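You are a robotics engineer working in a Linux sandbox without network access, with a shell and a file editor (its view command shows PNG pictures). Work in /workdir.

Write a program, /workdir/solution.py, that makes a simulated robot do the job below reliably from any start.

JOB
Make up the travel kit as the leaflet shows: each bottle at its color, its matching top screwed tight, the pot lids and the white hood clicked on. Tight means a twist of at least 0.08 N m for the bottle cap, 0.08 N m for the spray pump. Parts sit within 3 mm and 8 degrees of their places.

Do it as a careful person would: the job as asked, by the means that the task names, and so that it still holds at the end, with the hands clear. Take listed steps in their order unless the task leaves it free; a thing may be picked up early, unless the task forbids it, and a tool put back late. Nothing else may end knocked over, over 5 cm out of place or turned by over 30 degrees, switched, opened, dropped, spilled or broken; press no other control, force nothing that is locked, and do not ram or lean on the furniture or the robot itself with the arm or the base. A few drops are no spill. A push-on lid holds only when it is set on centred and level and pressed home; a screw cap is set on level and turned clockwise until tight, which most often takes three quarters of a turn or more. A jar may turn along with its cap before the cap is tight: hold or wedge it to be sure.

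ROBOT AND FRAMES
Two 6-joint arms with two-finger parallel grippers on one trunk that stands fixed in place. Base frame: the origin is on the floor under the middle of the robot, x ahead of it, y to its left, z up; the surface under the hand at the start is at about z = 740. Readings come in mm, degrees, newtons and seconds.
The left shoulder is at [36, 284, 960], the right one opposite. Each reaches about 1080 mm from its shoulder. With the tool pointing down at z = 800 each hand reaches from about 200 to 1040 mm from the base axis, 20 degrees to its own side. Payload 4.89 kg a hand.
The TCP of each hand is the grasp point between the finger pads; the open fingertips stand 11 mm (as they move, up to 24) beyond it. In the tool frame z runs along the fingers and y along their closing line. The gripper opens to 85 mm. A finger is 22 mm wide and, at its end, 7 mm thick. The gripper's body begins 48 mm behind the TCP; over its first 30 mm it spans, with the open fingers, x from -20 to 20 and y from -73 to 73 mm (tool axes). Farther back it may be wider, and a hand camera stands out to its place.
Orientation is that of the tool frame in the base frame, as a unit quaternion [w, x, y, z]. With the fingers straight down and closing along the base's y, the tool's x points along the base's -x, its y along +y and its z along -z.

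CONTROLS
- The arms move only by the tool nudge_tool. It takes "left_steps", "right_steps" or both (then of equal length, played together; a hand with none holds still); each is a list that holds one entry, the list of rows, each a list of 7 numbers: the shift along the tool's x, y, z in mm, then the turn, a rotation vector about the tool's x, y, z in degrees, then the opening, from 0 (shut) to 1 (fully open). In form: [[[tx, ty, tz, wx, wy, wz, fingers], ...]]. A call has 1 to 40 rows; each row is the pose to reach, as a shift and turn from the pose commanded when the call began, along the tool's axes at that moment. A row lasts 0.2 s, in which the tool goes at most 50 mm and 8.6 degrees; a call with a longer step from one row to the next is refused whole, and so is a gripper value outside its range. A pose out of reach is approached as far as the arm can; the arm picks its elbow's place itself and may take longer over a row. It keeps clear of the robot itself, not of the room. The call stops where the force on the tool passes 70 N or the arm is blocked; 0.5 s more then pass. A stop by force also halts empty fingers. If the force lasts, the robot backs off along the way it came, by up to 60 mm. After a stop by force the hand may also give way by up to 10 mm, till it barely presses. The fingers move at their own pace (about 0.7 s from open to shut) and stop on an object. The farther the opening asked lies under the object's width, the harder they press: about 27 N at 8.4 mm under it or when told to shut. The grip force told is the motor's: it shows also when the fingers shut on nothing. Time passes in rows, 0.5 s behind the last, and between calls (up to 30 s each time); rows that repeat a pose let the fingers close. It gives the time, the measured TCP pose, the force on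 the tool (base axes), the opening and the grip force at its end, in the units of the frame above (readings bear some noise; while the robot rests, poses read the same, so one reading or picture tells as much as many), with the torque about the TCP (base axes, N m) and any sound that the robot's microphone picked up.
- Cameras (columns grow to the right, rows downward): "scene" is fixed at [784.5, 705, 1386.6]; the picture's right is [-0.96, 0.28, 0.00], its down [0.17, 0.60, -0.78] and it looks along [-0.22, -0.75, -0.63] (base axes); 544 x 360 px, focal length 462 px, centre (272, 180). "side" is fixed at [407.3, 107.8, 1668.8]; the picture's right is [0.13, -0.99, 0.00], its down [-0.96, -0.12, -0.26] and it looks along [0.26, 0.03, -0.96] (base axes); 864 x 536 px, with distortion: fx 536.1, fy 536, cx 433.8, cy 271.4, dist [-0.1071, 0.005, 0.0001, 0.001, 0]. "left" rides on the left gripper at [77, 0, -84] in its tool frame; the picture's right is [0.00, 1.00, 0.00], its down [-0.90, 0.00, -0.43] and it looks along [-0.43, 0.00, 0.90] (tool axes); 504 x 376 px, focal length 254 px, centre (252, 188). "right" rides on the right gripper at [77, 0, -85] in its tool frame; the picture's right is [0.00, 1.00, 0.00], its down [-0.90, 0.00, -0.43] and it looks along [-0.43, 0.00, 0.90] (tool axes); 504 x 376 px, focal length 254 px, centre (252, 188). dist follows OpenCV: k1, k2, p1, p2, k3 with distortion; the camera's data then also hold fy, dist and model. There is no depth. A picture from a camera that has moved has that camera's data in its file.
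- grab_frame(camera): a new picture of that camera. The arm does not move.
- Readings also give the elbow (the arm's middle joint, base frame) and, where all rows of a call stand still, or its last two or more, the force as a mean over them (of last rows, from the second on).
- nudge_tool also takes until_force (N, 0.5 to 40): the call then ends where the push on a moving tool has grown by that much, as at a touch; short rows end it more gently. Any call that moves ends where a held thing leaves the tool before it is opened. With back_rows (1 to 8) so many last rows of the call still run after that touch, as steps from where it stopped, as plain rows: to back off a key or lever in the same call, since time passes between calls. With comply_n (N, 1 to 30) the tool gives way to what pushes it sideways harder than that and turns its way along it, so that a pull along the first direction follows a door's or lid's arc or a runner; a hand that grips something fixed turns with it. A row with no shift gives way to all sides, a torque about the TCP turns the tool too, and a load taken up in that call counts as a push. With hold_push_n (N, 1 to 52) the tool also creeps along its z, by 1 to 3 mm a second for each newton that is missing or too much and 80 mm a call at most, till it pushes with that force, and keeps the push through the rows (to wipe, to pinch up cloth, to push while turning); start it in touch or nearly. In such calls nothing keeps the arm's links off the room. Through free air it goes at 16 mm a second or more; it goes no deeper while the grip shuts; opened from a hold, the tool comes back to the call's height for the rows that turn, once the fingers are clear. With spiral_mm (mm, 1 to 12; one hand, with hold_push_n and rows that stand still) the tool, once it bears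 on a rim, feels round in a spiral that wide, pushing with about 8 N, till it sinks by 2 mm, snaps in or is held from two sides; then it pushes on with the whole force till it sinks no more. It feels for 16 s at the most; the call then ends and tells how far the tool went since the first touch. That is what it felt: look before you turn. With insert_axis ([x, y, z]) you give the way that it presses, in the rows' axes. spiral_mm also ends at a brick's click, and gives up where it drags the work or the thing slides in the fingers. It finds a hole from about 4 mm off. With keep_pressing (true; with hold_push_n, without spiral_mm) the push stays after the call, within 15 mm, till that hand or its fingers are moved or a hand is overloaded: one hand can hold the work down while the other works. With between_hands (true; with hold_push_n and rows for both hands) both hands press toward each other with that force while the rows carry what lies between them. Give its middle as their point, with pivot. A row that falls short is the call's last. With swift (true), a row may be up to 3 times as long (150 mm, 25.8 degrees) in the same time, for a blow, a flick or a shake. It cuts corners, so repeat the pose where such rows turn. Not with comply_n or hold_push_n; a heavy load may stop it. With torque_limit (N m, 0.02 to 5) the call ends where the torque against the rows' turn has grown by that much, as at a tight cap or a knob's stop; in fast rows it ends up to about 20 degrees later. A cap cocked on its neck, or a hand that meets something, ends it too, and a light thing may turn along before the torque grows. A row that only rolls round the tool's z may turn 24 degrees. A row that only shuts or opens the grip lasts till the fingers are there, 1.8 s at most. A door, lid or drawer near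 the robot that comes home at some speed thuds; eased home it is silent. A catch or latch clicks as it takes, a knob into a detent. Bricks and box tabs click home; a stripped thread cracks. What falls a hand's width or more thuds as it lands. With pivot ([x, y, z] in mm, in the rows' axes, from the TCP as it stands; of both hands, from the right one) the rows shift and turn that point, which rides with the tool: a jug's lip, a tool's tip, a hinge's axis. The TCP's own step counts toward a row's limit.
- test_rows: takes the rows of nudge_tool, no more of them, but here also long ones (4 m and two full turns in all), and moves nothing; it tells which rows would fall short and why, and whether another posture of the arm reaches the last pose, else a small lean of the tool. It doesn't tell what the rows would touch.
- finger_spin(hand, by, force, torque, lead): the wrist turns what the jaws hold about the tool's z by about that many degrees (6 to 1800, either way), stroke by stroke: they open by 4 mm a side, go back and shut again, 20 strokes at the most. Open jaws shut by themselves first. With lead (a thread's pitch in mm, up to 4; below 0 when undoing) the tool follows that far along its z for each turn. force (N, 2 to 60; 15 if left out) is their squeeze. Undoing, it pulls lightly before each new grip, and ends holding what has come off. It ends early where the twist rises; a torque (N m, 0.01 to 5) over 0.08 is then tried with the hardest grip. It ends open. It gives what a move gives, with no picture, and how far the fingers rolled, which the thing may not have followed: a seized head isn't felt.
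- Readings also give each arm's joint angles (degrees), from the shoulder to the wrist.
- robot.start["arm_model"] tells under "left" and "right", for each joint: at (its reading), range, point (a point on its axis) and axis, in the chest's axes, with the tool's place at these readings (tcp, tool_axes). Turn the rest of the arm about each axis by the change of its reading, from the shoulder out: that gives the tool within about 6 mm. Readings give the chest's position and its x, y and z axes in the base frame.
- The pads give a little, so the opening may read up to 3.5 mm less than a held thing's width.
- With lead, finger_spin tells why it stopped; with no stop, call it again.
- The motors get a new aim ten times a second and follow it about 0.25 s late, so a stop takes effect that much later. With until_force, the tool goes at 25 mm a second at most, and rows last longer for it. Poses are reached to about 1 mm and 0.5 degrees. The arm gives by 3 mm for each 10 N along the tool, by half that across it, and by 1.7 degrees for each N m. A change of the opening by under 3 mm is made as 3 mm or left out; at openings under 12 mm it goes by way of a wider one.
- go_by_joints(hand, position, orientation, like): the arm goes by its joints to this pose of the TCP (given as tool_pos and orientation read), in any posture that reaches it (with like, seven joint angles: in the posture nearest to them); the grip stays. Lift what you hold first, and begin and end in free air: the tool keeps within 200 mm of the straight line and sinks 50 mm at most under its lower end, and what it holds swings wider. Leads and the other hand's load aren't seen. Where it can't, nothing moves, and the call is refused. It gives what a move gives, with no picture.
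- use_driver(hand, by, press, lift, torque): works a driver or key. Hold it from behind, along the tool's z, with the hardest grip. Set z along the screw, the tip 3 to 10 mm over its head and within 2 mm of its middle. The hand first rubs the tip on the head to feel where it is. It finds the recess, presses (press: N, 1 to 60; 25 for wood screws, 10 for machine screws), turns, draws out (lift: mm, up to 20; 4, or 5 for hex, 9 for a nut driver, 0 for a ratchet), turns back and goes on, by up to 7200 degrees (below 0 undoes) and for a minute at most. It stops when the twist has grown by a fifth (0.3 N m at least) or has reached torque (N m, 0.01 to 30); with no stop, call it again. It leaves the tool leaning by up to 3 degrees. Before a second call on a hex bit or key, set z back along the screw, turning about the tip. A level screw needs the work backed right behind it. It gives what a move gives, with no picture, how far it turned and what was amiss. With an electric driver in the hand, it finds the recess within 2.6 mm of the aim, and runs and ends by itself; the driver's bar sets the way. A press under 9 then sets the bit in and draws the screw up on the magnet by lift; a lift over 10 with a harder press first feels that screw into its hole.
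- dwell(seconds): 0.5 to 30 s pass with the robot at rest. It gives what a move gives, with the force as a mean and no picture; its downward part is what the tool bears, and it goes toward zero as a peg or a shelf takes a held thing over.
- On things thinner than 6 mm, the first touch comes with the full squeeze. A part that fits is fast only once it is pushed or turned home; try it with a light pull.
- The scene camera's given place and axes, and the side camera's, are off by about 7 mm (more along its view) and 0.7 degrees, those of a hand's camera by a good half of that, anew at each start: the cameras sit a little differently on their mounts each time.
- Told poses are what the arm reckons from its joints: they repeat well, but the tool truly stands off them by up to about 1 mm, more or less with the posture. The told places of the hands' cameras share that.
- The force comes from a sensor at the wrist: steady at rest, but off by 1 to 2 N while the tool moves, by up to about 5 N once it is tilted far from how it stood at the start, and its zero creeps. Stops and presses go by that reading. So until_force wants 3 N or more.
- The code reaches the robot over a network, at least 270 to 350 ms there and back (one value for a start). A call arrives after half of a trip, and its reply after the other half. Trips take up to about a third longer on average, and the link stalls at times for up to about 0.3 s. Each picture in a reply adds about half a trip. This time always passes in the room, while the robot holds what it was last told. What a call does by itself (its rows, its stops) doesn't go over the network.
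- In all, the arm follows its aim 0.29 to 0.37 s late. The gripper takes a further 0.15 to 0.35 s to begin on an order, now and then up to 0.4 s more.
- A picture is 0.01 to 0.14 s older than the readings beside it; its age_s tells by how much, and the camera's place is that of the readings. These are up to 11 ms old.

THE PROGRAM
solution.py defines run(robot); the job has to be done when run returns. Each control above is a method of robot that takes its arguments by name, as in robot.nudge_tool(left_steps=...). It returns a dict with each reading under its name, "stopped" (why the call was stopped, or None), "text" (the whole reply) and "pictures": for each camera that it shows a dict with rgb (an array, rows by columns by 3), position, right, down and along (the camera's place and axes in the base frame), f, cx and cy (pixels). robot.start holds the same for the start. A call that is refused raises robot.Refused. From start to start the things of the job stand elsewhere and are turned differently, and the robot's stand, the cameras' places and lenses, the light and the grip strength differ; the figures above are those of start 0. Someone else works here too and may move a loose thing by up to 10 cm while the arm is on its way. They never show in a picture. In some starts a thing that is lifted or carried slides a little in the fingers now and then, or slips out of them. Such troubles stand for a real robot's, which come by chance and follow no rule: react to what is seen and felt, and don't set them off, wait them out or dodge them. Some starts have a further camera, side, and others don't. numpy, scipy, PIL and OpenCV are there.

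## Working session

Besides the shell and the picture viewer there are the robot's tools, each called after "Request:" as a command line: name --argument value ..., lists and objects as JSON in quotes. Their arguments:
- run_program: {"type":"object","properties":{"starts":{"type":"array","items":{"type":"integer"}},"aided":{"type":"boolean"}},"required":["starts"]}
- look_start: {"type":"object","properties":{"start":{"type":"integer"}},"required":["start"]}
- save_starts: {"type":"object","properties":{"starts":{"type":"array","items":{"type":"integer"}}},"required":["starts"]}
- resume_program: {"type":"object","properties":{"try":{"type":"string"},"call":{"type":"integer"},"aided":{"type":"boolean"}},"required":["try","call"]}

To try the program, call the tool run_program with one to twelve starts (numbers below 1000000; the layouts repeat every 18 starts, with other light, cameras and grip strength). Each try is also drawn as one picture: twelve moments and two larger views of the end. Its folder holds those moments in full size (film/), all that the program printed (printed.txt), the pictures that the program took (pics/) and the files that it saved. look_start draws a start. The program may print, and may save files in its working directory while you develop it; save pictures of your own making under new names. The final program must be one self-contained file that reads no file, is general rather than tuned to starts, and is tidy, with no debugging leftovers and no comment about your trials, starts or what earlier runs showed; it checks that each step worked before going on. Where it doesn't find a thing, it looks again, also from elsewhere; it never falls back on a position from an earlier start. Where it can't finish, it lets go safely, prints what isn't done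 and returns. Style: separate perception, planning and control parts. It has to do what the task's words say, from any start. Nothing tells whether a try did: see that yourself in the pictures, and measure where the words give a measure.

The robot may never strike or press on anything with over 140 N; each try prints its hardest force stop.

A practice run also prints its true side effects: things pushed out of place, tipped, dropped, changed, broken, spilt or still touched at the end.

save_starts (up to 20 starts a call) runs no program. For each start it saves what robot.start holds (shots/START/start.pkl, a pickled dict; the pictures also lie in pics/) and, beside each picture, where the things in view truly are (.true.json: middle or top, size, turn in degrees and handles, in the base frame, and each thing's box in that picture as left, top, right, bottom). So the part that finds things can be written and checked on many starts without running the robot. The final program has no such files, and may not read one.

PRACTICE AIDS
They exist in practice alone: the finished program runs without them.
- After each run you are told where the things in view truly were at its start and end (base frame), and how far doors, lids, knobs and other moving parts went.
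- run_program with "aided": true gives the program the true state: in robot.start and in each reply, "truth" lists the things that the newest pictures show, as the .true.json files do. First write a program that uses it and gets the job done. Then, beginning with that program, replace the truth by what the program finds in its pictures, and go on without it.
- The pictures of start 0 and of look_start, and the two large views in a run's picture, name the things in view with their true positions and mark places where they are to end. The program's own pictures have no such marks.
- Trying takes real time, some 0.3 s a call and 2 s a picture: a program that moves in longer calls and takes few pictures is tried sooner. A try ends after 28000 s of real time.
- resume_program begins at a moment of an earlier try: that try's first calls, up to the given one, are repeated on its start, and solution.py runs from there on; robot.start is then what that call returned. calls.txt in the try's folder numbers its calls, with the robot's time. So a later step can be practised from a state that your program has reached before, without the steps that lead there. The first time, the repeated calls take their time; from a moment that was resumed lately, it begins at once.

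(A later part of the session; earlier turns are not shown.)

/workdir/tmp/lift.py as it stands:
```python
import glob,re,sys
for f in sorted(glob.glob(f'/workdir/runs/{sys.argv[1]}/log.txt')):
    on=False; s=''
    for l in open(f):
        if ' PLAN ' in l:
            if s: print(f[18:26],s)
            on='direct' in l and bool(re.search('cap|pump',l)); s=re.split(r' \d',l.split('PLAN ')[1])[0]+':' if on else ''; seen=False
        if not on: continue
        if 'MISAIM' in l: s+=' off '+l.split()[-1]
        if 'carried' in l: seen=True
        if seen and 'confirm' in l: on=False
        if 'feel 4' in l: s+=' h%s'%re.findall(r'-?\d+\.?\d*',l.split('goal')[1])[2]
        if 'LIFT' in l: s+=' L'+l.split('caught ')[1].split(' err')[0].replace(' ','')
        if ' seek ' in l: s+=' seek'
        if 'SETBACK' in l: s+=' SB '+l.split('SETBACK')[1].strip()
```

Request:
run_program --starts '[186,187,188,189,190,191]' --aided true

```text
start 186: the program ran to its end; ended at 777 s after 303 calls; force stops 0; side effects: none; picture: runs/039_start186/film.png
truly, at the start (base frame, mm): square shampoo bottle middle [892.0, 65.0, 779.0], turned -135.0 degrees; square lotion bottle middle [779.0, 71.0, 779.0], turned -128.0 degrees; square spray bottle middle [830.0, 34.0, 779.0], turned 119.0 degrees; little pot middle [732.0, 185.0, 753.0], turned -27.0 degrees; little pot middle [671.0, 110.0, 753.0], turned 72.0 degrees; little funnel middle [804.0, 210.0, 762.0], turned -108.0 degrees; bottle cap middle [598.0, 89.0, 748.0], turned -159.0 degrees; bottle cap middle [624.0, 25.0, 748.0], turned -4.0 degrees; spray pump middle [614.0, -217.0, 788.0], turned -135.0 degrees; pump hood middle [587.0, -45.0, 752.0], turned 104.0 degrees; pot lid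 middle [519.0, -11.0, 746.0], turned 75.0 degrees; pot lid middle [539.0, -116.0, 746.0], turned -169.0 degrees; kit caddy middle [719.0, -42.0, 754.0], turned -135.0 degrees; travel kit leaflet middle [858.0, -181.0, 873.0], turned -135.0 degrees; filter cap middle [1018.0, 272.0, 884.0], turned -70.0 degrees; lint basket middle [1018.0, 272.0, 883.0], turned -135.0 degrees
truly, at the end (base frame, mm): square shampoo bottle middle [775.0, -22.0, 785.0], turned -135.0 degrees; square lotion bottle middle [737.0, -60.0, 785.0], turned -46.0 degrees; square spray bottle middle [699.0, -98.0, 785.0], turned -46.0 degrees; little pot middle [660.0, -58.0, 771.0], turned -90.0 degrees; little pot middle [736.0, 17.0, 771.0], turned -80.0 degrees; little funnel middle [698.0, -20.0, 775.0], turned -14.0 degrees; bottle cap middle [775.0, -22.0, 821.0], turned 86.0 degrees; bottle cap middle [737.0, -60.0, 821.0], turned -156.0 degrees; spray pump middle [699.0, -98.0, 804.0], turned 160.0 degrees; pump hood middle [699.0, -98.0, 842.0], turned 97.0 degrees; pot lid middle [736.0, 17.0, 785.0], turned -23.0 degrees; pot lid middle [660.0, -58.0, 784.0], turned 79.0 degrees
The travel kit is made up.
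cpu 29

start 187: the program ran to its end; ended at 758 s after 300 calls; force stops 0; side effects: none; picture: runs/039_start187/film.png
truly, at the start (base frame, mm): square shampoo bottle middle [839.0, 30.0, 779.0], turned -119.0 degrees; square lotion bottle middle [759.0, 20.0, 779.0], turned -126.0 degrees; square spray bottle middle [805.0, -35.0, 779.0], turned -131.0 degrees; little pot middle [661.0, 86.0, 753.0], turned 180.0 degrees; little pot middle [614.0, 14.0, 753.0], turned -71.0 degrees; little funnel middle [779.0, 214.0, 762.0], turned 12.0 degrees; bottle cap middle [563.0, -158.0, 748.0], turned -132.0 degrees; bottle cap middle [541.0, 43.0, 748.0], turned 92.0 degrees; spray pump middle [579.0, -252.0, 788.0], turned -135.0 degrees; pump hood middle [538.0, -200.0, 752.0], turned -139.0 degrees; pot lid middle [516.0, -107.0, 746.0], turned 66.0 degrees; pot lid middle [446.0, -41.0, 746.0], turned -13.0 degrees; kit caddy middle [684.0, -77.0, 754.0], turned -135.0 degrees; travel kit leaflet middle [823.0, -216.0, 873.0], turned -135.0 degrees
truly, at the end (base frame, mm): square shampoo bottle middle [740.0, -57.0, 785.0], turned 45.0 degrees; square lotion bottle middle [702.0, -95.0, 785.0], turned 135.0 degrees; square spray bottle middle [663.0, -133.0, 785.0], turned 44.0 degrees; little pot middle [624.0, -92.0, 771.0], turned -117.0 degrees; little pot middle [701.0, -16.0, 771.0], turned -33.0 degrees; little funnel middle [662.0, -54.0, 775.0], turned -56.0 degrees; bottle cap middle [740.0, -57.0, 821.0], turned -85.0 degrees; bottle cap middle [702.0, -95.0, 821.0], turned -24.0 degrees; spray pump middle [663.0, -133.0, 804.0], turned -62.0 degrees; pump hood middle [663.0, -133.0, 842.0], turned -118.0 degrees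; pot lid middle [701.0, -16.0, 784.0], turned -157.0 degrees; pot lid middle [624.0, -92.0, 784.0], turned -67.0 degrees
The travel kit is made up.
cpu 23

start 188: the program ran to its end; ended at 892 s after 333 calls; force stops 0; side effects: none; picture: runs/039_start188/film.png
truly, at the start (base frame, mm): square shampoo bottle middle [840.0, 112.0, 779.0], turned -151.0 degrees; square lotion bottle middle [776.0, 42.0, 779.0], turned -171.0 degrees; square spray bottle middle [858.0, -53.0, 779.0], turned -134.0 degrees; little pot middle [764.0, 124.0, 753.0], turned -146.0 degrees; little pot middle [660.0, 31.0, 753.0], turned 64.0 degrees; little funnel middle [693.0, 96.0, 762.0], turned 154.0 degrees; bottle cap middle [454.0, -112.0, 748.0], turned -50.0 degrees; bottle cap middle [870.0, 14.0, 748.0], turned 99.0 degrees; spray pump middle [597.0, -27.0, 753.0], turned 141.0 degrees; pump hood middle [631.0, -199.0, 752.0], turned 15.0 degrees; pot lid middle [527.0, -64.0, 746.0], turned 65.0 degrees; pot lid middle [506.0, -140.0, 746.0], turned 71.0 degrees; travel kit leaflet middle [858.0, -252.0, 873.0], turned -135.0 degrees; kit caddy middle [719.0, -112.0, 754.0], turned -135.0 degrees; filter cap middle [1018.0, 201.0, 884.0], turned -70.0 degrees; lint basket middle [1018.0, 201.0, 883.0], turned -135.0 degrees
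truly, at the end (base frame, mm): square shampoo bottle middle [775.0, -92.0, 785.0], turned -44.0 degrees; square lotion bottle middle [736.0, -130.0, 785.0], turned 135.0 degrees; square spray bottle middle [698.0, -169.0, 785.0], turned 134.0 degrees; little pot middle [659.0, -129.0, 771.0], turned 97.0 degrees; little pot middle [736.0, -54.0, 771.0], turned -81.0 degrees; little funnel middle [696.0, -90.0, 775.0], turned 166.0 degrees; bottle cap middle [775.0, -92.0, 821.0], turned 149.0 degrees; bottle cap middle [736.0, -130.0, 821.0], turned -100.0 degrees; spray pump middle [698.0, -169.0, 804.0], turned 120.0 degrees; pump hood middle [698.0, -169.0, 842.0], turned -82.0 degrees; pot lid middle [736.0, -54.0, 784.0], turned -21.0 degrees; pot lid middle [659.0, -129.0, 784.0], turned 9.0 degrees
The travel kit is made up.
cpu 25

start 189: the program ran to its end; ended at 784 s after 303 calls; force stops 0; side effects: none; picture: runs/039_start189/film.png
truly, at the start (base frame, mm): square shampoo bottle middle [838.0, 136.0, 779.0], turned -131.0 degrees; square lotion bottle middle [787.0, 103.0, 779.0], turned -140.0 degrees; square spray bottle middle [817.0, 56.0, 779.0], turned -127.0 degrees; little pot middle [677.0, 130.0, 753.0], turned -179.0 degrees; little pot middle [592.0, 161.0, 753.0], turned -69.0 degrees; little funnel middle [741.0, 200.0, 762.0], turned 155.0 degrees; bottle cap middle [540.0, 14.0, 748.0], turned -73.0 degrees; bottle cap middle [504.0, 52.0, 748.0], turned 17.0 degrees; spray pump middle [566.0, -62.0, 753.0], turned 179.0 degrees; pump hood middle [617.0, -121.0, 752.0], turned -148.0 degrees; pot lid middle [582.0, 70.0, 746.0], turned -170.0 degrees; pot lid middle [450.0, -16.0, 746.0], turned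 23.0 degrees; travel kit leaflet middle [813.0, -140.0, 873.0], turned -136.0 degrees; kit caddy middle [684.0, -6.0, 754.0], turned -135.0 degrees; filter cap middle [983.0, 307.0, 884.0], turned -70.0 degrees; lint basket middle [983.0, 307.0, 883.0], turned -135.0 degrees
truly, at the end (base frame, mm): square shampoo bottle middle [740.0, 14.0, 785.0], turned -46.0 degrees; square lotion bottle middle [702.0, -24.0, 785.0], turned -47.0 degrees; square spray bottle middle [664.0, -62.0, 785.0], turned -136.0 degrees; little pot middle [702.0, 54.0, 771.0], turned 24.0 degrees; little pot middle [625.0, -22.0, 771.0], turned 111.0 degrees; little funnel middle [663.0, 16.0, 775.0], turned -29.0 degrees; bottle cap middle [740.0, 14.0, 821.0], turned -45.0 degrees; bottle cap middle [702.0, -24.0, 821.0], turned 0.0 degrees; spray pump middle [664.0, -62.0, 804.0], turned -164.0 degrees; pump hood middle [664.0, -62.0, 842.0], turned 106.0 degrees; pot lid middle [702.0, 54.0, 784.0], turned 67.0 degrees; pot lid middle [625.0, -22.0, 784.0], turned -65.0 degrees
The travel kit is made up.
cpu 24

start 190: the program ran to its end; ended at 917 s after 347 calls; force stops 0; side effects: none; picture: runs/039_start190/film.png
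truly, at the start (base frame, mm): square shampoo bottle middle [764.0, 51.0, 779.0], turned 66.0 degrees; square lotion bottle middle [556.0, 40.0, 779.0], turned -52.0 degrees; square spray bottle middle [691.0, 35.0, 779.0], turned 47.0 degrees; little pot middle [639.0, 100.0, 753.0], turned -158.0 degrees; little pot middle [588.0, 144.0, 753.0], turned -33.0 degrees; little funnel middle [758.0, 180.0, 762.0], turned 162.0 degrees; bottle cap middle [489.0, -123.0, 748.0], turned -86.0 degrees; bottle cap middle [507.0, -42.0, 748.0], turned 178.0 degrees; spray pump middle [502.0, -188.0, 753.0], turned -134.0 degrees; pump hood middle [545.0, -187.0, 752.0], turned -126.0 degrees; pot lid middle [461.0, 22.0, 746.0], turned 84.0 degrees; pot lid middle [406.0, -107.0, 746.0], turned 88.0 degrees; filter cap middle [912.0, 236.0, 884.0], turned -70.0 degrees; lint basket middle [912.0, 236.0, 883.0], turned -135.0 degrees; travel kit leaflet middle [748.0, -225.0, 873.0], turned -135.0 degrees; blow-dryer body middle [960.0, 254.0, 813.0], turned -70.0 degrees
truly, at the end (base frame, mm): square shampoo bottle middle [669.0, -56.0, 785.0], turned 136.0 degrees; square lotion bottle middle [631.0, -95.0, 785.0], turned 135.0 degrees; square spray bottle middle [594.0, -133.0, 785.0], turned -136.0 degrees; little pot middle [630.0, -17.0, 771.0], turned 53.0 degrees; little pot middle [554.0, -94.0, 771.0], turned 64.0 degrees; little funnel middle [591.0, -56.0, 775.0], turned 131.0 degrees; bottle cap middle [669.0, -56.0, 821.0], turned -5.0 degrees; bottle cap middle [631.0, -95.0, 821.0], turned 171.0 degrees; spray pump middle [594.0, -133.0, 804.0], turned 159.0 degrees; pump hood middle [594.0, -133.0, 842.0], turned 149.0 degrees; pot lid middle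 [630.0, -17.0, 784.0], turned -79.0 degrees; pot lid middle [554.0, -94.0, 784.0], turned -12.0 degrees
pot: the pot is not where it was
The travel kit is made up.
cpu 27

start 191: the program ran to its end; ended at 862 s after 316 calls; force stops 0; side effects: none; picture: runs/039_start191/film.png
truly, at the start (base frame, mm): square shampoo bottle middle [864.0, -21.0, 779.0], turned -120.0 degrees; square lotion bottle middle [732.0, 47.0, 779.0], turned -72.0 degrees; square spray bottle middle [768.0, -16.0, 779.0], turned -104.0 degrees; little pot middle [681.0, 83.0, 753.0], turned 35.0 degrees; little pot middle [653.0, -6.0, 753.0], turned 154.0 degrees; little funnel middle [792.0, 123.0, 762.0], turned -167.0 degrees; bottle cap middle [481.0, -110.0, 748.0], turned 151.0 degrees; bottle cap middle [531.0, -220.0, 748.0], turned 78.0 degrees; spray pump middle [579.0, -323.0, 788.0], turned -135.0 degrees; pump hood middle [645.0, -286.0, 752.0], turned -136.0 degrees; pot lid middle [527.0, -70.0, 746.0], turned -94.0 degrees; pot lid middle [463.0, -184.0, 746.0], turned -148.0 degrees; travel kit leaflet middle [823.0, -287.0, 873.0], turned -135.0 degrees; kit caddy middle [684.0, -148.0, 754.0], turned -135.0 degrees
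truly, at the end (base frame, mm): square shampoo bottle middle [739.0, -127.0, 785.0], turned -45.0 degrees; square lotion bottle middle [701.0, -165.0, 785.0], turned -136.0 degrees; square spray bottle middle [663.0, -203.0, 785.0], turned -136.0 degrees; little pot middle [622.0, -163.0, 771.0], turned -137.0 degrees; little pot middle [700.0, -87.0, 771.0], turned -12.0 degrees; little funnel middle [661.0, -125.0, 775.0], turned 176.0 degrees; bottle cap middle [739.0, -127.0, 821.0], turned 105.0 degrees; bottle cap middle [701.0, -165.0, 821.0], turned -56.0 degrees; spray pump middle [663.0, -203.0, 804.0], turned -83.0 degrees; pump hood middle [663.0, -203.0, 842.0], turned -170.0 degrees; pot lid middle [700.0, -87.0, 784.0], turned -116.0 degrees; pot lid middle [622.0, -163.0, 784.0], turned 96.0 degrees
The travel kit is made up.
cpu 23
```

```bash
cd /workdir; python3 tmp/lift.py '039*' | head -80; wc -l src/*.py; ls runs | tail -20
```

```text
start186 teal cap: h12.2
start186 yellow cap: h15.5
start186 spray pump: off 1.3 h12.1
start187 teal cap: h11.7
start187 yellow cap: h12.2
start187 spray pump: off 1.3 h12.5
start188 teal cap: off 2.6 h14.7
start188 yellow cap: off 2.2 h17.6 h8.8 h8.7 h9. h8.9 h8.2 h6.9 h8.8 h8.8 h8.8 h8.8 h6.6 h3.1
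start188 spray pump: off 1.2 h14.4
start189 teal cap: off 1.5 h15.2
start189 yellow cap: off 1.5 h12.
start189 spray pump: h12.6
start190 teal cap: off 2.6 h17.4 h7.6 h3.6
start190 yellow cap: off 2.2 h15.6
start190 spray pump: off 1.2 h15.8
start191 teal cap: off 1.1 h15.5
start191 yellow cap: h16.8 h10.9 h9.5 h5.6
start191 spray pump: h12.6
   110 src/a_geometry.py
   369 src/b_models.py
   277 src/c1_perception.py
   230 src/c2_search.py
   391 src/d_planning.py
   158 src/e_control.py
   608 src/f_job.py
  2143 total
034_start175
034_start176
034_start177
034_start178
034_start179
035_start173
036_start173
037_start173
038_start180
038_start181
038_start182
038_start183
038_start184
038_start185
039_start186
039_start187
039_start188
039_start189
039_start190
039_start191
```

```bash
cd /workdir; cat src/e_control.py
```

```text
# ======================================================================================
# Control
# ======================================================================================


class Hand:
    """One arm with its gripper and camera."""

    def __init__(self, robot, side):
        self.robot, self.side = robot, side
        self.model = ArmModel(side, robot.start)
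        self.calibration = Calibration()
        self.sounds = []
        self._read(robot.start)
        self.opening = self.gap
        self._forget_aim()

    def _read(self, reply):
        w, x, y, z = reply[f"{self.side}_orientation"]
        self.pose = make_pose(Rotation.from_quat([x, y, z, w]).as_matrix(),
                              reply[f"{self.side}_tool_pos"])
        self.gap = reply[f"{self.side}_finger_gap"]
        self.sounds += [line for line in reply["text"].splitlines() if line.startswith("heard")]

    def _forget_aim(self):
        self.aim, self.arrivals = self.pose.copy(), 0

    def _refine_aim(self):
        """Rows count from the commanded pose, which the arrivals in free air tell on average."""
        miss = self.pose[:3, 3] - self.aim[:3, 3]
        twist = rotation_vector(self.pose @ inverse(self.aim))
        self.arrivals = 1 if length(miss) > 2.2 or length(twist) > 1.5 else self.arrivals + 1
        share = 1 / min(self.arrivals, 8)
        self.aim = shift(share * miss) @ turned_about(self.aim, self.aim[:3, 3], share * twist)

    def _call(self, control, **arguments):
        """Use one of the robot's controls; gives its reply."""
        try:
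            reply = control(**arguments)
        except self.robot.Refused as refusal:
            raise Setback(f"the robot refused: {refusal}") from refusal
        self._read(reply)
        return reply

    def _nudge(self, poses, **options):
        rows = []
        for pose in poses:
            step = inverse(self.aim) @ pose
            rows.append([*step[:3, 3].tolist(), *rotation_vector(step).tolist(),
                         float(min(self.opening / FULL_GAP, 1))])
        options[f"{self.side}_steps"] = [rows]
        return self._call(self.robot.nudge_tool, **options)["stopped"]

    def _send(self, poses, **options):
        stop = self._nudge(poses, **options)
        self.aim = poses[-1].copy()
        if stop and "as much as was asked" not in stop:
            self._forget_aim()
            raise Setback(stop.split(";")[0])
        return bool(stop)

    def _divide(self, poses, step):
        rows, last = [], self.aim
        for pose in poses:
            way, twist = pose[:3, 3] - last[:3, 3], rotation_vector(pose @ inverse(last))
            count = int(max(length(way) / step, length(twist) / 8.2)) + 1
            rows += [shift(t * way) @ turned_about(last, last[:3, 3], t * twist)
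                     for t in np.arange(1, count + 1) / count]
            last = pose
        return rows

    def move(self, *poses, step=32):
        """Go through free air along these poses."""
        rows = self._divide([*poses, poses[-1]], step)
        for first in range(0, len(rows), 21):
            self._send(rows[first:first + 21])
        self._refine_aim()

    def travel(self, relief, goal, opening=None, load=()):
        """Go to goal, or as close above it as is free, with load as points in the tool frame.

        The fingers take a new opening on the way, once they have risen clear.
        """
        carried = np.vstack([swept_points(max(self.gap, opening or 0)), *load])
        route = plan_route(self.model, relief, self.aim, goal, carried)
        if opening:
            if abs(opening - self.gap) > 3 and route[0][2, 3] > self.aim[2, 3] + 25:
                self.move(route[0])
            self.opening = opening
        self.move(*route)
        if length(self.pose[:3, 3] - route[-1][:3, 3]) > 6:
            self.move(route[-1])
        if length(self.pose[:3, 3] - route[-1][:3, 3]) > 6:
            raise Setback("the arm fell short of its goal")

    def feel(self, goal, force, step):
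        """Go straight toward goal until something pushes back; tells whether something did."""
        direction = unit(goal[:3, 3] - self.aim[:3, 3])
        rows = self._divide([goal], step)
        for first in range(0, len(rows), 40):
            if self._send(rows[first:first + 40], until_force=force):
                short = (self.pose[:3, 3] - self.aim[:3, 3]) @ direction
                self.aim = shift(short * direction) @ self.aim
                return True
        return False

    def _bear_down(self, poses, force, **options):
        self._nudge(poses, hold_push_n=force, insert_axis=(-self.aim[2, :3]).tolist(), **options)
        self._forget_aim()

    def seek(self, force, radius):
        """Bear down on a rim and feel round in a spiral until the held part sinks in."""
        self._bear_down([self.aim] * 3, force, spiral_mm=radius)

    def hop_round(self, radii, depth):
        """Set the held part down on rings round where it rests, until it sinks in by depth.

        If it never does, it ends where it came lowest.
        """
        def land(spot):
            self.move(raised(self.aim, depth + 1), raised(spot, depth))
            self.feel(raised(spot, -3 * depth), 4, 1)
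            return self.aim

        landings = [self.aim]
        for (ring, radius), angle in itertools.product(enumerate(radii), range(0, 360, 60)):
            landings.append(land(shift(radius * turn(Z, angle + 30 * ring)[:3, 0]) @ landings[0]))
            if landings[-1][2, 3] < landings[0][2, 3] - depth:
                return
        land(min(landings, key=lambda pose: pose[2, 3]))

    def drag(self, stroke, force):
        """Bear down on what is under the fingertips, and draw them over it."""
        self._bear_down([self.aim] * 4 + self._divide([shift(stroke) @ self.aim], 3), force)

    def set_opening(self, opening):
        self.opening = opening
        self._send([self.aim])

    def look(self):
        picture = self.robot.grab_frame(camera=self.side)["pictures"][self.side]
        return View(picture, self.calibration, self.pose, self.gap)

    def hoist(self, height):
        self.move(raised(self.aim, height))

    def grip(self, width):
        """Shut the fingers; tells whether they stopped on something of this width."""
        self.set_opening(0.0)
        return -4.0 < self.gap - width < 2.5

    def twist(self, angle, **options):
        """Turn what is between the fingers; gives how far, and whether the torque was reached."""
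        reply = self._call(self.robot.finger_spin, hand=self.side, by=angle, force=20, **options)
        self._forget_aim()
        self.opening = self.gap
        return abs(reply["fingers rolled"]), "torque asked" in (reply["stopped"] or "")
```

```bash
cd /workdir; cat src/f_job.py
```

```text
# ======================================================================================
# The job
# ======================================================================================

ATTEMPTS, MOST_SETBACKS = 10, 30
TIGHT_TORQUE, THREAD_LEAD, LEAST_TURN = 0.18, 3.0, 180.0
CLICK_FORCE = 27.0


@dataclass(eq=False)
class Step:
    """One part's place in the kit: in the caddy, or on the part of an earlier step.

    On a rim the part would stand higher by rim; slack is how much higher it sits before it is
    screwed or pressed home. part is the part once it is there, turned how far it has been screwed.
    """
    kind: Kind
    offset: tuple
    rim: float
    base: "Step" = None
    fastening: str = None
    slack: float = 0.0
    part: Body = None
    turned: float = 0.0
    fastened: bool = False
    done: bool = False
    attempts: int = 0
    drags: int = 0
    tried: list = field(default_factory=list)


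def leaflet_steps():
    bottles = {colour: Step(BOTTLES[colour], pocket, 18)
               for colour, pocket in BOTTLE_POCKETS.items()}
    caps = [Step(kind, (0, 0, 66.5), 11.5, bottles[colour], "screw", 5.2)
            for colour, kind in CAPS.items()]
    pump = Step(PUMP, (0, 0, 14.3), 11.5, bottles["pink"], "screw", 5.2)
    hood = Step(HOOD, (0, 0, 70), 17.5, pump, "press", 3.0)
    pots = [Step(POT, pocket, 8) for pocket in POT_POCKETS]
    lids = [Step(LID, (0, 0, 20), 6.6, pot, "press", 1.0) for pot in pots]
    return [*bottles.values(), *caps, pump, hood, *pots, *lids, Step(FUNNEL, FUNNEL_HOLE, 15)]


@dataclass
class Load:
    """A part in the fingers.

    in_hand is its pose in the tool frame and appearance that pose as the hand's camera alone
    tells it; taken_from is the tool pose that took it.
    """
    part: Body
    width: float
    in_hand: np.ndarray
    appearance: np.ndarray
    taken_from: np.ndarray

    @property
    def points(self):
        return transform(self.in_hand, self.part.shape.coarse_skin)


class Bench:
    """What is known of the table: the caddy, the fixtures, and the loose and seated parts."""

    def __init__(self):
        self.steps = leaflet_steps()
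        self.caddy = None
        self.fixtures, self.loose = [], []
        self.surveyed = self.all_found = False

    def bodies(self, without=None):
        seated = [step.part for step in self.steps if step.part]
        return [body for body in (self.caddy, *self.fixtures, *seated, *self.loose)
                if body is not without]

    def relief(self, without=None):
        return Relief(self.caddy.pose, self.bodies(without))

    def airspace(self):
        """The relief for travel: above every loose part, wherever someone may have put it."""
        heights = [part.shape.height for part in self.loose if part.kind is not PUMP]
        heights.append(POT.shape.height if self.surveyed and self.all_found else TALLEST_PART)
        return Relief(self.caddy.pose, self.bodies(), max(heights) + 8)

    def seat(self, step):
        """The pose in which the step's part is to end."""
        return (self.seat(step.base) if step.base else self.caddy.pose) @ shift(step.offset)

    def sits_at(self, step, part):
        """Whether the part is on the step's seat, as far down as it should be by now."""
        miss = transform(inverse(self.seat(step)), part.pose[:3, 3])
        highest = 2.5 if step.fastened else step.slack + 2.5
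        return length(miss[:2]) < 4 and -2.5 < miss[2] < highest and part.tilt < 6

    def unseat(self, step):
        """Count the step's part as loose again, so that it is taken off and set on anew."""
        self.loose.append(step.part)
        step.part = None

    def track_caddy(self, views, spread, reaches, hidden_by=()):
        """Set the caddy, and what sits in it, to where the views show it."""
        others = [*self.bodies(without=self.caddy), *hidden_by]
        caddy = fit_pose(self.caddy, views, spread, others, reaches=reaches)
        verdict = judge(caddy, views, others)
        if verdict.seen and verdict.edges < PLAUSIBLE:
            raise Setback("the caddy is not where it was")
        for step in self.steps:
            if step.part:
                step.part.pose = caddy.pose @ inverse(self.caddy.pose) @ step.part.pose
        self.caddy.pose = caddy.pose

    def track(self, part, views, spread=ON_TABLE, hidden_by=(), axes=np.eye(3), least=PLAUSIBLE):
        """Set the part to where the views show it; tells whether they do."""
        others = [*self.bodies(without=part), *hidden_by]
        fitted = fit_pose(part, views, spread, others, axes)
        if judge(fitted, views, others).score < least:
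            return False
        part.pose = fitted.pose
        return True

    def next_step(self):
        """The first step of the leaflet that is open and can be tried, or None."""
        return next((step for step in self.steps if not step.done and step.attempts < ATTEMPTS
                     and (not step.base or step.base.done)), None)

    def missing(self):
        """The kinds of part that are still needed but whose place is not known."""
        kinds = [step.kind for step in self.steps if not step.part]
        for part in self.loose:
            kinds.remove(part.kind)
        return kinds

    def measure(self, part, views):
        """A copy of a seated part where the views show it relative to the caddy, and a verdict."""
        caddy = fit_pose(self.caddy, views, UPRIGHT, self.bodies(without=self.caddy))
        bias, others = caddy.pose @ inverse(self.caddy.pose), self.bodies(without=part)
        fitted = fit_pose(Body(part.shape, bias @ part.pose), views, UPRIGHT, others)
        return Body(part.shape, inverse(bias) @ fitted.pose), judge(fitted, views, others)

    def inspect(self, views):
        """Measure the topmost seated parts; reopens and gives the steps that are out of place."""
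        covered, reopened = [step.base for step in self.steps if step.part], []
        for step in [step for step in self.steps if step.part and step not in covered]:
            part, verdict = self.measure(step.part, views)
            if verdict.seen <= 1:
                continue
            if verdict.score >= PLAUSIBLE and self.sits_at(step, part):
                step.part.pose = part.pose
                step.done = step.fastened or not step.fastening
            else:
                step.part, step.done, self.surveyed = None, False, False
                reopened.append(step)
        return reopened

    def update(self, views):
        """Check the known things against views of the whole table, and search for the others."""
        if judge(self.caddy, views, self.bodies(without=self.caddy)).edges < CONVINCING:
            self.track_caddy(views, (5, 5, 0.01, 0.01, 0.01, 3), (9, 5, 3, 1.5))
        self.loose = [part for part in self.loose if self.track(part, views, least=CONVINCING)]
        for shape in FIXTURES:
            if not self._fixture(shape):
                fixture = find(shape, (0,), self.caddy, views, self.bodies(without=self.caddy),
                               CONVINCING)
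                self.fixtures += [fixture] if fixture else []
        self.search(views, CONVINCING)
        if self.inspect(views):
            self.search(views, CONVINCING)
        self.all_found = bool(self._fixture(PUMP_STAND)) and not self.missing()

    def search(self, views, least):
        """Search for the missing parts: the coloured and the large ones first."""
        for kind in sorted(self.missing(), key=lambda kind: (kind.shape.anchor[0] == "white",
                                                             -kind.shape.radius)):
            self._search_for(kind, views, least)

    def _fixture(self, shape):
        return next((fixture for fixture in self.fixtures if fixture.shape is shape), None)

    def _search_for(self, kind, views, least):
        """Find one more part of this kind, be it on a seat, in its stand or anywhere."""
        steps = [step for step in self.steps
                 if step.kind is kind and not step.part and (not step.base or step.base.part)]
        guesses = [raised(self.seat(step), rise) for step in steps
                   for rise in (0, step.slack, step.rim)]
        others = self.bodies(without=self.caddy)
        if kind is PUMP:
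            stands = [fixture.pose for fixture in self.fixtures if fixture.shape is PUMP_STAND]
            stands += scan(kind.shape, 0, self.caddy, views, others, 2)
            guesses += [raised(pose, 4) for pose in stands]
        part = find(kind.shape, kind.tilts, self.caddy, views, others, least, guesses)
        if not part:
            return
        part.kind = kind
        if step := next((step for step in steps if self.sits_at(step, part)), None):
            step.part = part
            return
        self.loose.append(part)
        if kind is PUMP and not self._fixture(PUMP_STAND):
            self._add_stand_under(part, views)

    def _add_stand_under(self, pump, views):
        """A pump that is upright with its tube just over the table can only be in its stand."""
        rise, others = pump.pose[2, 3] - self.caddy.pose[2, 3], self.bodies()
        if pump.tilt < 10 and rise < 10:
            foot = shift(pump.pose[:3, 3] - Z * rise)
            stands = [fit_pose(Body(PUMP_STAND, foot @ orientation), views, ON_TABLE, others)
                      for orientation in resting_orientations(PUMP_STAND, 0)]
            self.fixtures.append(max(stands, key=lambda stand: judge(stand, views, others).edges))


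class Job:
    """Carries out the leaflet's steps with one hand at a time while the other is parked."""

    # Where to look from: the spot in the caddy's frame, the distance, the tool's yaw and pitch.
    CALIBRATION_LOOKS = (((0, 15), 230, 0, 25), ((0, 15), 220, 0, -22), ((0, 15), 220, 90, 12),
                         ((-120, -10), 250, 0, 8), ((0, 15), 220, -90, 12), ((120, -10), 250, 0, 8))
    CLOSE_LOOKS = (((0, -10), 135, 0, 0), ((-15, 0), 135, 90, 0))
    SURVEY_LOOKS = (((140, 0), 270, 0, 12), ((130, -130), 270, 0, 12), ((-40, -130), 270, 0, 12),
                    ((-230, -130), 270, 0, 12), ((-220, 0), 270, 0, 12), ((-40, 10), 260, 0, 25))
    SECOND_LOOKS = (((140, 20), 230, 70, 12), ((130, -150), 230, -70, 0), ((0, 30), 230, 70, 12),
                    ((-80, -150), 230, 70, 0), ((-290, -120), 250, -70, 12),
                    ((-200, 30), 230, 70, 12))
    FINAL_LOOKS = (((0, 0), 230, 55, -22), ((0, 0), 230, 0, -22), ((0, 0), 230, -55, -22))

    def __init__(self, robot):
        self.robot = robot
        self.hands = [Hand(robot, side) for side in ("left", "right")]
        self.models = [hand.model for hand in self.hands]
        self.hand = None
        self.bench = Bench()
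        self.held = None

    # ---- Sharing the table between the arms

    def arm_costs(self):
        return [0.0 if hand is self.hand else 1.5 for hand in self.hands]

    def planner(self, part, tried=()):
        return GraspPlanner(self.models, self.arm_costs(), self.bench.caddy.pose,
                            self.bench.bodies(), part, tried)

    def park(self, hand):
        airspace = self.bench.airspace()
        hand.travel(airspace, plan_parking(hand.model, airspace))

    def use(self, arm):
        hand = self.hands[arm]
        if hand is not self.hand:
            self.park(self.hands[1 - arm])
            self.hand = hand
        return hand

    # ---- Looking

    def look_at(self, spot, distance, yaw, pitch, arm_costs=None, closely=False):
        """A view of a spot of the table, by whichever hand takes it more easily.

        To look closely the hand leaves the airspace, so that is only for spots known to be free.
        """
        frame, airspace = self.bench.caddy.pose, self.bench.airspace()
        relief = self.bench.relief() if closely else airspace
        plans = [plan_view(model, relief, transform(frame, np.array([*spot, 20.0])), distance,
                           azimuth(-frame[:3, 1]) + yaw, pitch) for model in self.models]
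        costs = np.add([cost for cost, _ in plans], arm_costs or self.arm_costs())
        if np.isinf(costs.min()):
            return []
        hand, tool = self.use(costs.argmin()), plans[costs.argmin()][1]
        hand.travel(airspace, tool, FULL_GAP)
        if closely:
            hand.feel(tool, 5, 5)
        return [hand.look()]

    def locate_caddy(self):
        """Find the caddy from where the hands are, or else by turning them about."""
        def spot(hands):
            scene = self.robot.grab_frame(camera="scene")["pictures"]["scene"]
            return find_caddy([hand.look() for hand in hands]) or find_caddy([View(scene)])

        caddy = spot(self.hands)
        for yaw, hand in itertools.product((180, 120, 240, 60), self.hands):
            if not caddy:
                position = hand.aim[:3, 3] * (1, 1, 0) + Z * (TABLE_GUESS + 340)
                hand.hoist(position[2] - hand.aim[2, 3])
                hand.move(*sweep(hand.aim, shift(position) @ pointing_down(yaw, 10), False))
                caddy = spot([hand])
        if not caddy:
            raise Setback("the caddy was not found")
        self.bench.caddy = caddy

    def calibrate(self, arm):
        """Fit the caddy and the hand camera's true place to views from several sides.

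        Gives the caddy and those views.
        """
        only = [0 if other == arm else np.inf for other in range(2)]
        camera = self.hands[arm].calibration = Calibration()
        views = [view for look in self.CALIBRATION_LOOKS for view in self.look_at(*look, only)]
        caddy = find_caddy(views[:1]) or find_caddy(views[1:])
        if not caddy:
            raise Setback("the caddy does not show from close by")
        caddy = fit_pose(caddy, views, (8, 8, 8, 0.01, 0.01, 3), camera=camera,
                         reaches=(16, 12, 8, 5, 3, 1.5))
        for view in views:
            del view.clear
        camera.grey = caddy_grey(caddy, views)
        if judge(caddy, views).edges < CONVINCING:
            raise Setback("the hand camera could not be calibrated")
        self.bench.caddy = caddy
        views += [view for look in self.CLOSE_LOOKS for view in self.look_at(*look, only, True)]
        return fit_pose(caddy, views, (2, 2, 2, 0.001, 0.001, 1), camera=camera), views

    def calibrate_both(self):
        """Calibrate both hand cameras, so that they agree on the table's height."""
        results = [self.calibrate(arm) for arm in (1, 0)]
        height = np.mean([caddy.pose[2, 3] for caddy, _ in results])
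        for caddy, views in results:
            caddy.pose = raised(caddy.pose, height - caddy.pose[2, 3])
            self.bench.caddy = fit_pose(caddy, views, (2, 2, 0.001, 0.001, 0.001, 1),
                                        camera=views[0].calibration)

    def get_bearings(self):
        """Find the caddy and calibrate both hand cameras on it; tells whether that worked."""
        for _ in range(3):
            try:
                self.locate_caddy()
                self.calibrate_both()
                return True
            except Setback as setback:
                print(f"Setting up: {setback}")
        return False

    def views_from(self, looks, extra_yaw=0):
        return [view for spot, distance, yaw, pitch in looks
                for view in self.look_at(spot, distance, yaw + extra_yaw, pitch)]

    def survey(self, attempts):
        """Look over the whole table, and again from ever other sides if a part does not show."""
        self.bench.surveyed = False
        views = self.views_from(self.SURVEY_LOOKS)
        self.bench.update(views)
        if not self.bench.all_found:
            views += self.views_from(self.SECOND_LOOKS, -45 * (attempts % 4))
            self.bench.update(views)
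            self.bench.search(views, PLAUSIBLE)
        self.bench.surveyed = True

    def confirm(self, part, leeway):
        """Look at the part from where the hand is; gives the small shift since it was last seen.

        So close to the hand its colour may be lost in shade, and from low down it may be hidden.
        """
        views, others = [self.hand.look()], self.bench.bodies(without=part)
        seen = fit_pose(part, views, CLOSE_BY, others)
        verdict = judge(seen, views, others)
        if verdict.seen < 0.4:
            return np.eye(4)
        if max(verdict.score, verdict.edges - 0.15) < PLAUSIBLE:
            raise Setback(f"the {part.kind.name} is not where it was")
        if length((seen.centre - part.centre)[:2]) > leeway:
            raise Setback(f"the {part.kind.name} has shifted")
        before, part.pose = part.pose, raised(seen.pose, part.centre[2] - seen.centre[2])
        return part.pose @ inverse(before)

    # ---- Moving a part

    def reach(self, part, tool, opening):
        """Bring the open fingers round the part, looking at it from above and once there."""
        hand = self.hand
        hand.travel(self.bench.airspace(), raised(tool, LOOK_HEIGHT), opening)
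        tool = self.confirm(part, 5) @ tool
        hand.move(raised(tool, hand.aim[2, 3] - tool[2, 3]))
        if hand.feel(tool, 5, 5) and hand.pose[2, 3] > tool[2, 3] + 2.5:
            raise Setback(f"the hand met something beside the {part.kind.name}")
        tool = self.confirm(part, 4) @ tool
        if length((tool - hand.aim)[:2, 3]) > 0.9:
            hand.move(shift((tool - hand.aim)[:3, 3] * (1, 1, 0)) @ hand.aim)

    def poise(self, part, tool):
        """Look at the part from above, and hold the shut fingers just over it; gives tool anew."""
        hand = self.hand
        hand.travel(self.bench.airspace(), raised(tool, 25), part.kind.width + 8)
        tool = self.confirm(part, 4) @ tool
        hand.set_opening(0.0)
        hand.move(raised(tool, hand.aim[2, 3] - tool[2, 3]), raised(tool, 5))
        return tool

    def drag_free(self, part, rank):
        """Draw a lying part out of a place where the fingers have no room beside it."""
        if not 45 < part.tilt < 135:
            raise Setback(f"the {part.kind.name} cannot be taken as it stands")
        arm, tool, stroke = self.planner(part).drag(rank)
        hand = self.use(arm)
        tool = self.poise(part, tool)
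        hand.feel(raised(tool, -4), 3, 1)
        hand.drag(stroke, 3)
        hand.hoist(LOOK_HEIGHT)
        self.bench.surveyed = False

    def pick(self, plan):
        hand, part = self.use(plan.arm), plan.part
        part.pose = plan.source
        self.reach(part, part.pose @ plan.grasp, plan.opening)
        if not hand.grip(plan.width):
            raise Setback(f"the fingers shut at {hand.gap:.0f} mm on the {part.kind.name}")
        self.bench.loose.remove(part)
        height = part.centre[2]
        part.pose = hand.pose @ inverse(plan.grasp)
        part.pose = raised(part.pose, height - part.centre[2])
        view = hand.look()
        self.bench.track(part, [view], GRIPPED, axes=turn(Z, azimuth(hand.pose[:3, 1]))[:3, :3])
        seen = fit_pose(part, [view], STILL_IN_HAND, axes=hand.pose[:3, :3])
        self.held = Load(part, plan.width, inverse(hand.pose) @ part.pose,
                         inverse(hand.pose) @ seen.pose, hand.aim)

    def carry(self, target):
        """Take the held part over its target, and see whether it has slid on the way."""
        hand, load = self.hand, self.held
        hand.travel(self.bench.airspace(), raised(target @ inverse(load.in_hand), LOOK_HEIGHT + 15),
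                    load=load.points)
        if abs(hand.gap - load.width) > 4.5:
            raise Setback(f"the {load.part.kind.name} is no longer in the fingers")
        view = hand.look()
        load.part.pose = hand.pose @ load.appearance
        seen = fit_in_hand(load.part, view)
        if not seen:
            raise Setback(f"the {load.part.kind.name} does not sit in the fingers as it should")
        slide = inverse(hand.pose) @ seen.pose @ inverse(load.appearance)
        if length(seen.centre - load.part.centre) > 1.2 or length(rotation_vector(slide)) > 3:
            load.in_hand, load.appearance = slide @ load.in_hand, slide @ load.appearance
        load.part.pose = hand.pose @ load.in_hand
        return view

    def lower(self, step, target):
        """Lower the held part onto target by feel; if it lands high, feel round for the way in."""
        hand, load = self.hand, self.held
        landed, highest = step.slack + 2.5, (step.slack + step.rim) / 2
        if step.fastening == "screw":
            landed = highest = step.rim + 5
        tool = target @ inverse(load.in_hand)
        entry = max(self.bench.relief().overlap(transform(tool, load.points), 0), 0)
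        hand.move(raised(tool, hand.aim[2, 3] - tool[2, 3]))
        for radius in (3.5, 6):
            hand.move(raised(tool, entry + 6))
            hand.feel(raised(tool, -6), 4, 2)
            if hand.pose[2, 3] > tool[2, 3] + landed:
                hand.seek(8, radius)
            height = hand.pose[2, 3] - tool[2, 3]
            if height < highest:
                # A bottle would tip along with a top that slides on its rim, so the top hops.
                if step.fastening == "screw" and height > step.rim - 1.2:
                    hand.hop_round((2.1, 3.7), 3)
                return
            hand.hoist(entry + 6 - height)
        raise Setback(f"the {load.part.kind.name} stops {height:.0f} mm above its place")

    def release(self):
        """Open the fingers round the part, and draw them up clear of it."""
        self.hand.set_opening(max(self.held.width + 8, 12))
        self.held = None
        self.hand.hoist(LOOK_HEIGHT)

    def put_down(self, target):
        """Set the held part on the table, where it is loose again."""
        hand, load = self.hand, self.held
        tool = target @ inverse(load.in_hand)
        hand.move(raised(tool, hand.aim[2, 3] - tool[2, 3]), raised(tool, 15))
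        hand.feel(raised(tool, -6), 3.5, 1.5)
        self.release()
        load.part.pose = target
        if self.bench.track(load.part, [hand.look()]):
            self.bench.loose.append(load.part)
        else:
            self.bench.surveyed = False

    def bring(self, step):
        """Move a loose part for this step to its seat, or first to where it is easier to take."""
        bench = self.bench
        parts = [part for part in bench.loose if part.kind is step.kind]
        if not parts:
            raise Setback(f"no {step.kind.name} is in sight")
        seat = bench.seat(step)
        part = min(parts, key=lambda part: length(part.centre - seat[:3, 3]))
        plan = plan_move(self.planner(part, step.tried), raised(seat, step.slack), bench.loose)
        if not plan:
            step.drags += 1
            self.drag_free(part, rank=int(step.drags % 3 == 0))
            return
        step.turned, step.fastened = 0.0, False
        for hand in self.hands:
            hand.sounds.clear()
        step.tried.append(plan.source @ plan.grasp)
        self.pick(plan)
        step.tried.append(plan.target @ plan.grasp)
        view = self.carry(plan.target)
        if not plan.to_seat:
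            self.put_down(plan.target)
            return
        bench.track_caddy([view], NUDGED, (5, 3, 1.5), [part])
        target = raised(bench.seat(step) @ inverse(seat) @ plan.target, -step.slack)
        if base := step.base:
            if not bench.track(base.part, [view], ON_TABLE, [part]):
                raise Setback(f"the {base.kind.name} is not in its place")
            target = shift((base.part.pose - bench.seat(base))[:3, 3] * (1, 1, 0)) @ target
        self.lower(step, target)
        self.release()
        part.pose = raised(target, step.slack)
        step.part = part

    # ---- Fastening and checking

    def screw_tight(self, step):
        part, kind = step.part, step.kind
        opening = kind.width + 10
        collar = transform(part.pose, Z * (kind.holds[0].low + 3))
        arm, tool = self.planner(part).from_above(collar, kind.width, opening, turning=True)
        hand = self.use(arm)
        self.reach(part, tool, opening)
        if not hand.grip(kind.width):
            raise Setback(f"the fingers shut at {hand.gap:.0f} mm on the {kind.name}")
        hand.feel(raised(hand.aim, -2.5), 4, 0.8)
        angle, tight = hand.twist(900, torque=TIGHT_TORQUE, lead=THREAD_LEAD)
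        step.turned += angle
        cocked = tight and step.turned < LEAST_TURN
        if cocked:
            hand.twist(-step.turned - 90)
        hand.set_opening(opening)
        hand.hoist(LOOK_HEIGHT)
        if cocked:
            self.bench.unseat(step)
            raise Setback(f"the {kind.name} jammed before it was screwed down")
        if not tight:
            raise Setback(f"the {kind.name} has not come tight")

    def press_home(self, step):
        part = step.part
        arm, tool = self.planner(part).from_above(transform(part.pose, Z * part.shape.height))
        hand = self.use(arm)
        tool = self.poise(part, tool)
        hand.feel(raised(tool, -22), CLICK_FORCE, 0.7)
        hand.move(raised(tool, 25))
        hand.set_opening(part.kind.width + 8)
        if not any("snap" in sound for hand in self.hands for sound in hand.sounds):
            self.bench.unseat(step)
            raise Setback(f"the {part.kind.name} did not click")

    def check(self, step):
        """See that the step's part sits where it is to end."""
        step.part.pose = make_pose(step.part.pose[:3, :3], self.bench.seat(step)[:3, 3])
        self.confirm(step.part, 5)

    # ---- The order of things

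    def let_go(self):
        """After a setback: put back what is still held, open the fingers, and rise."""
        hand, load, self.held = self.hand, self.held, None
        airspace = self.bench.airspace()
        if load:
            with contextlib.suppress(Setback):
                hand.set_opening(0.0)
                if hand.gap > 1.5:
                    hand.travel(airspace, raised(load.taken_from, LOOK_HEIGHT), load=load.points)
                    hand.feel(raised(load.taken_from, -2), 4, 3)
        if hand.opening == 0:
            hand.set_opening(hand.gap + 9)
        rise = rise_needed(hand.model, airspace, hand.aim[None], gripper_points(round(hand.gap)))
        hand.hoist(np.clip(rise[0], 0, 120))

    def attempt(self, step):
        """Look over the table if that is due, and take the step as far as one move goes."""
        if not self.bench.surveyed:
            self.survey(step.attempts)
            if step is not self.bench.next_step():
                return
        if not step.part:
            self.bring(step)
        if step.part:
            if step.fastening and not step.fastened:
                (self.screw_tight if step.fastening == "screw" else self.press_home)(step)
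                step.fastened = True
            self.check(step)
            step.done = True
        if not self.bench.next_step():
            self.bench.inspect(self.views_from(self.FINAL_LOOKS))

    def run(self):
        if not self.get_bearings():
            return
        setbacks = 0
        while (step := self.bench.next_step()) and setbacks < MOST_SETBACKS:
            try:
                self.attempt(step)
            except Setback as setback:
                print(f"{step.kind.name}: {setback}")
                setbacks += 1
                self.bench.surveyed = False
                with contextlib.suppress(Setback):
                    self.let_go()
            step.attempts += 1
        with contextlib.suppress(Setback):
            self.park(self.hand)


def run(robot):
    job = Job(robot)
    job.run()
    undone = [step.kind.name for step in job.bench.steps if not step.done]
    print(f"Not done: {', '.join(undone)}" if undone else "The travel kit is made up.")
```

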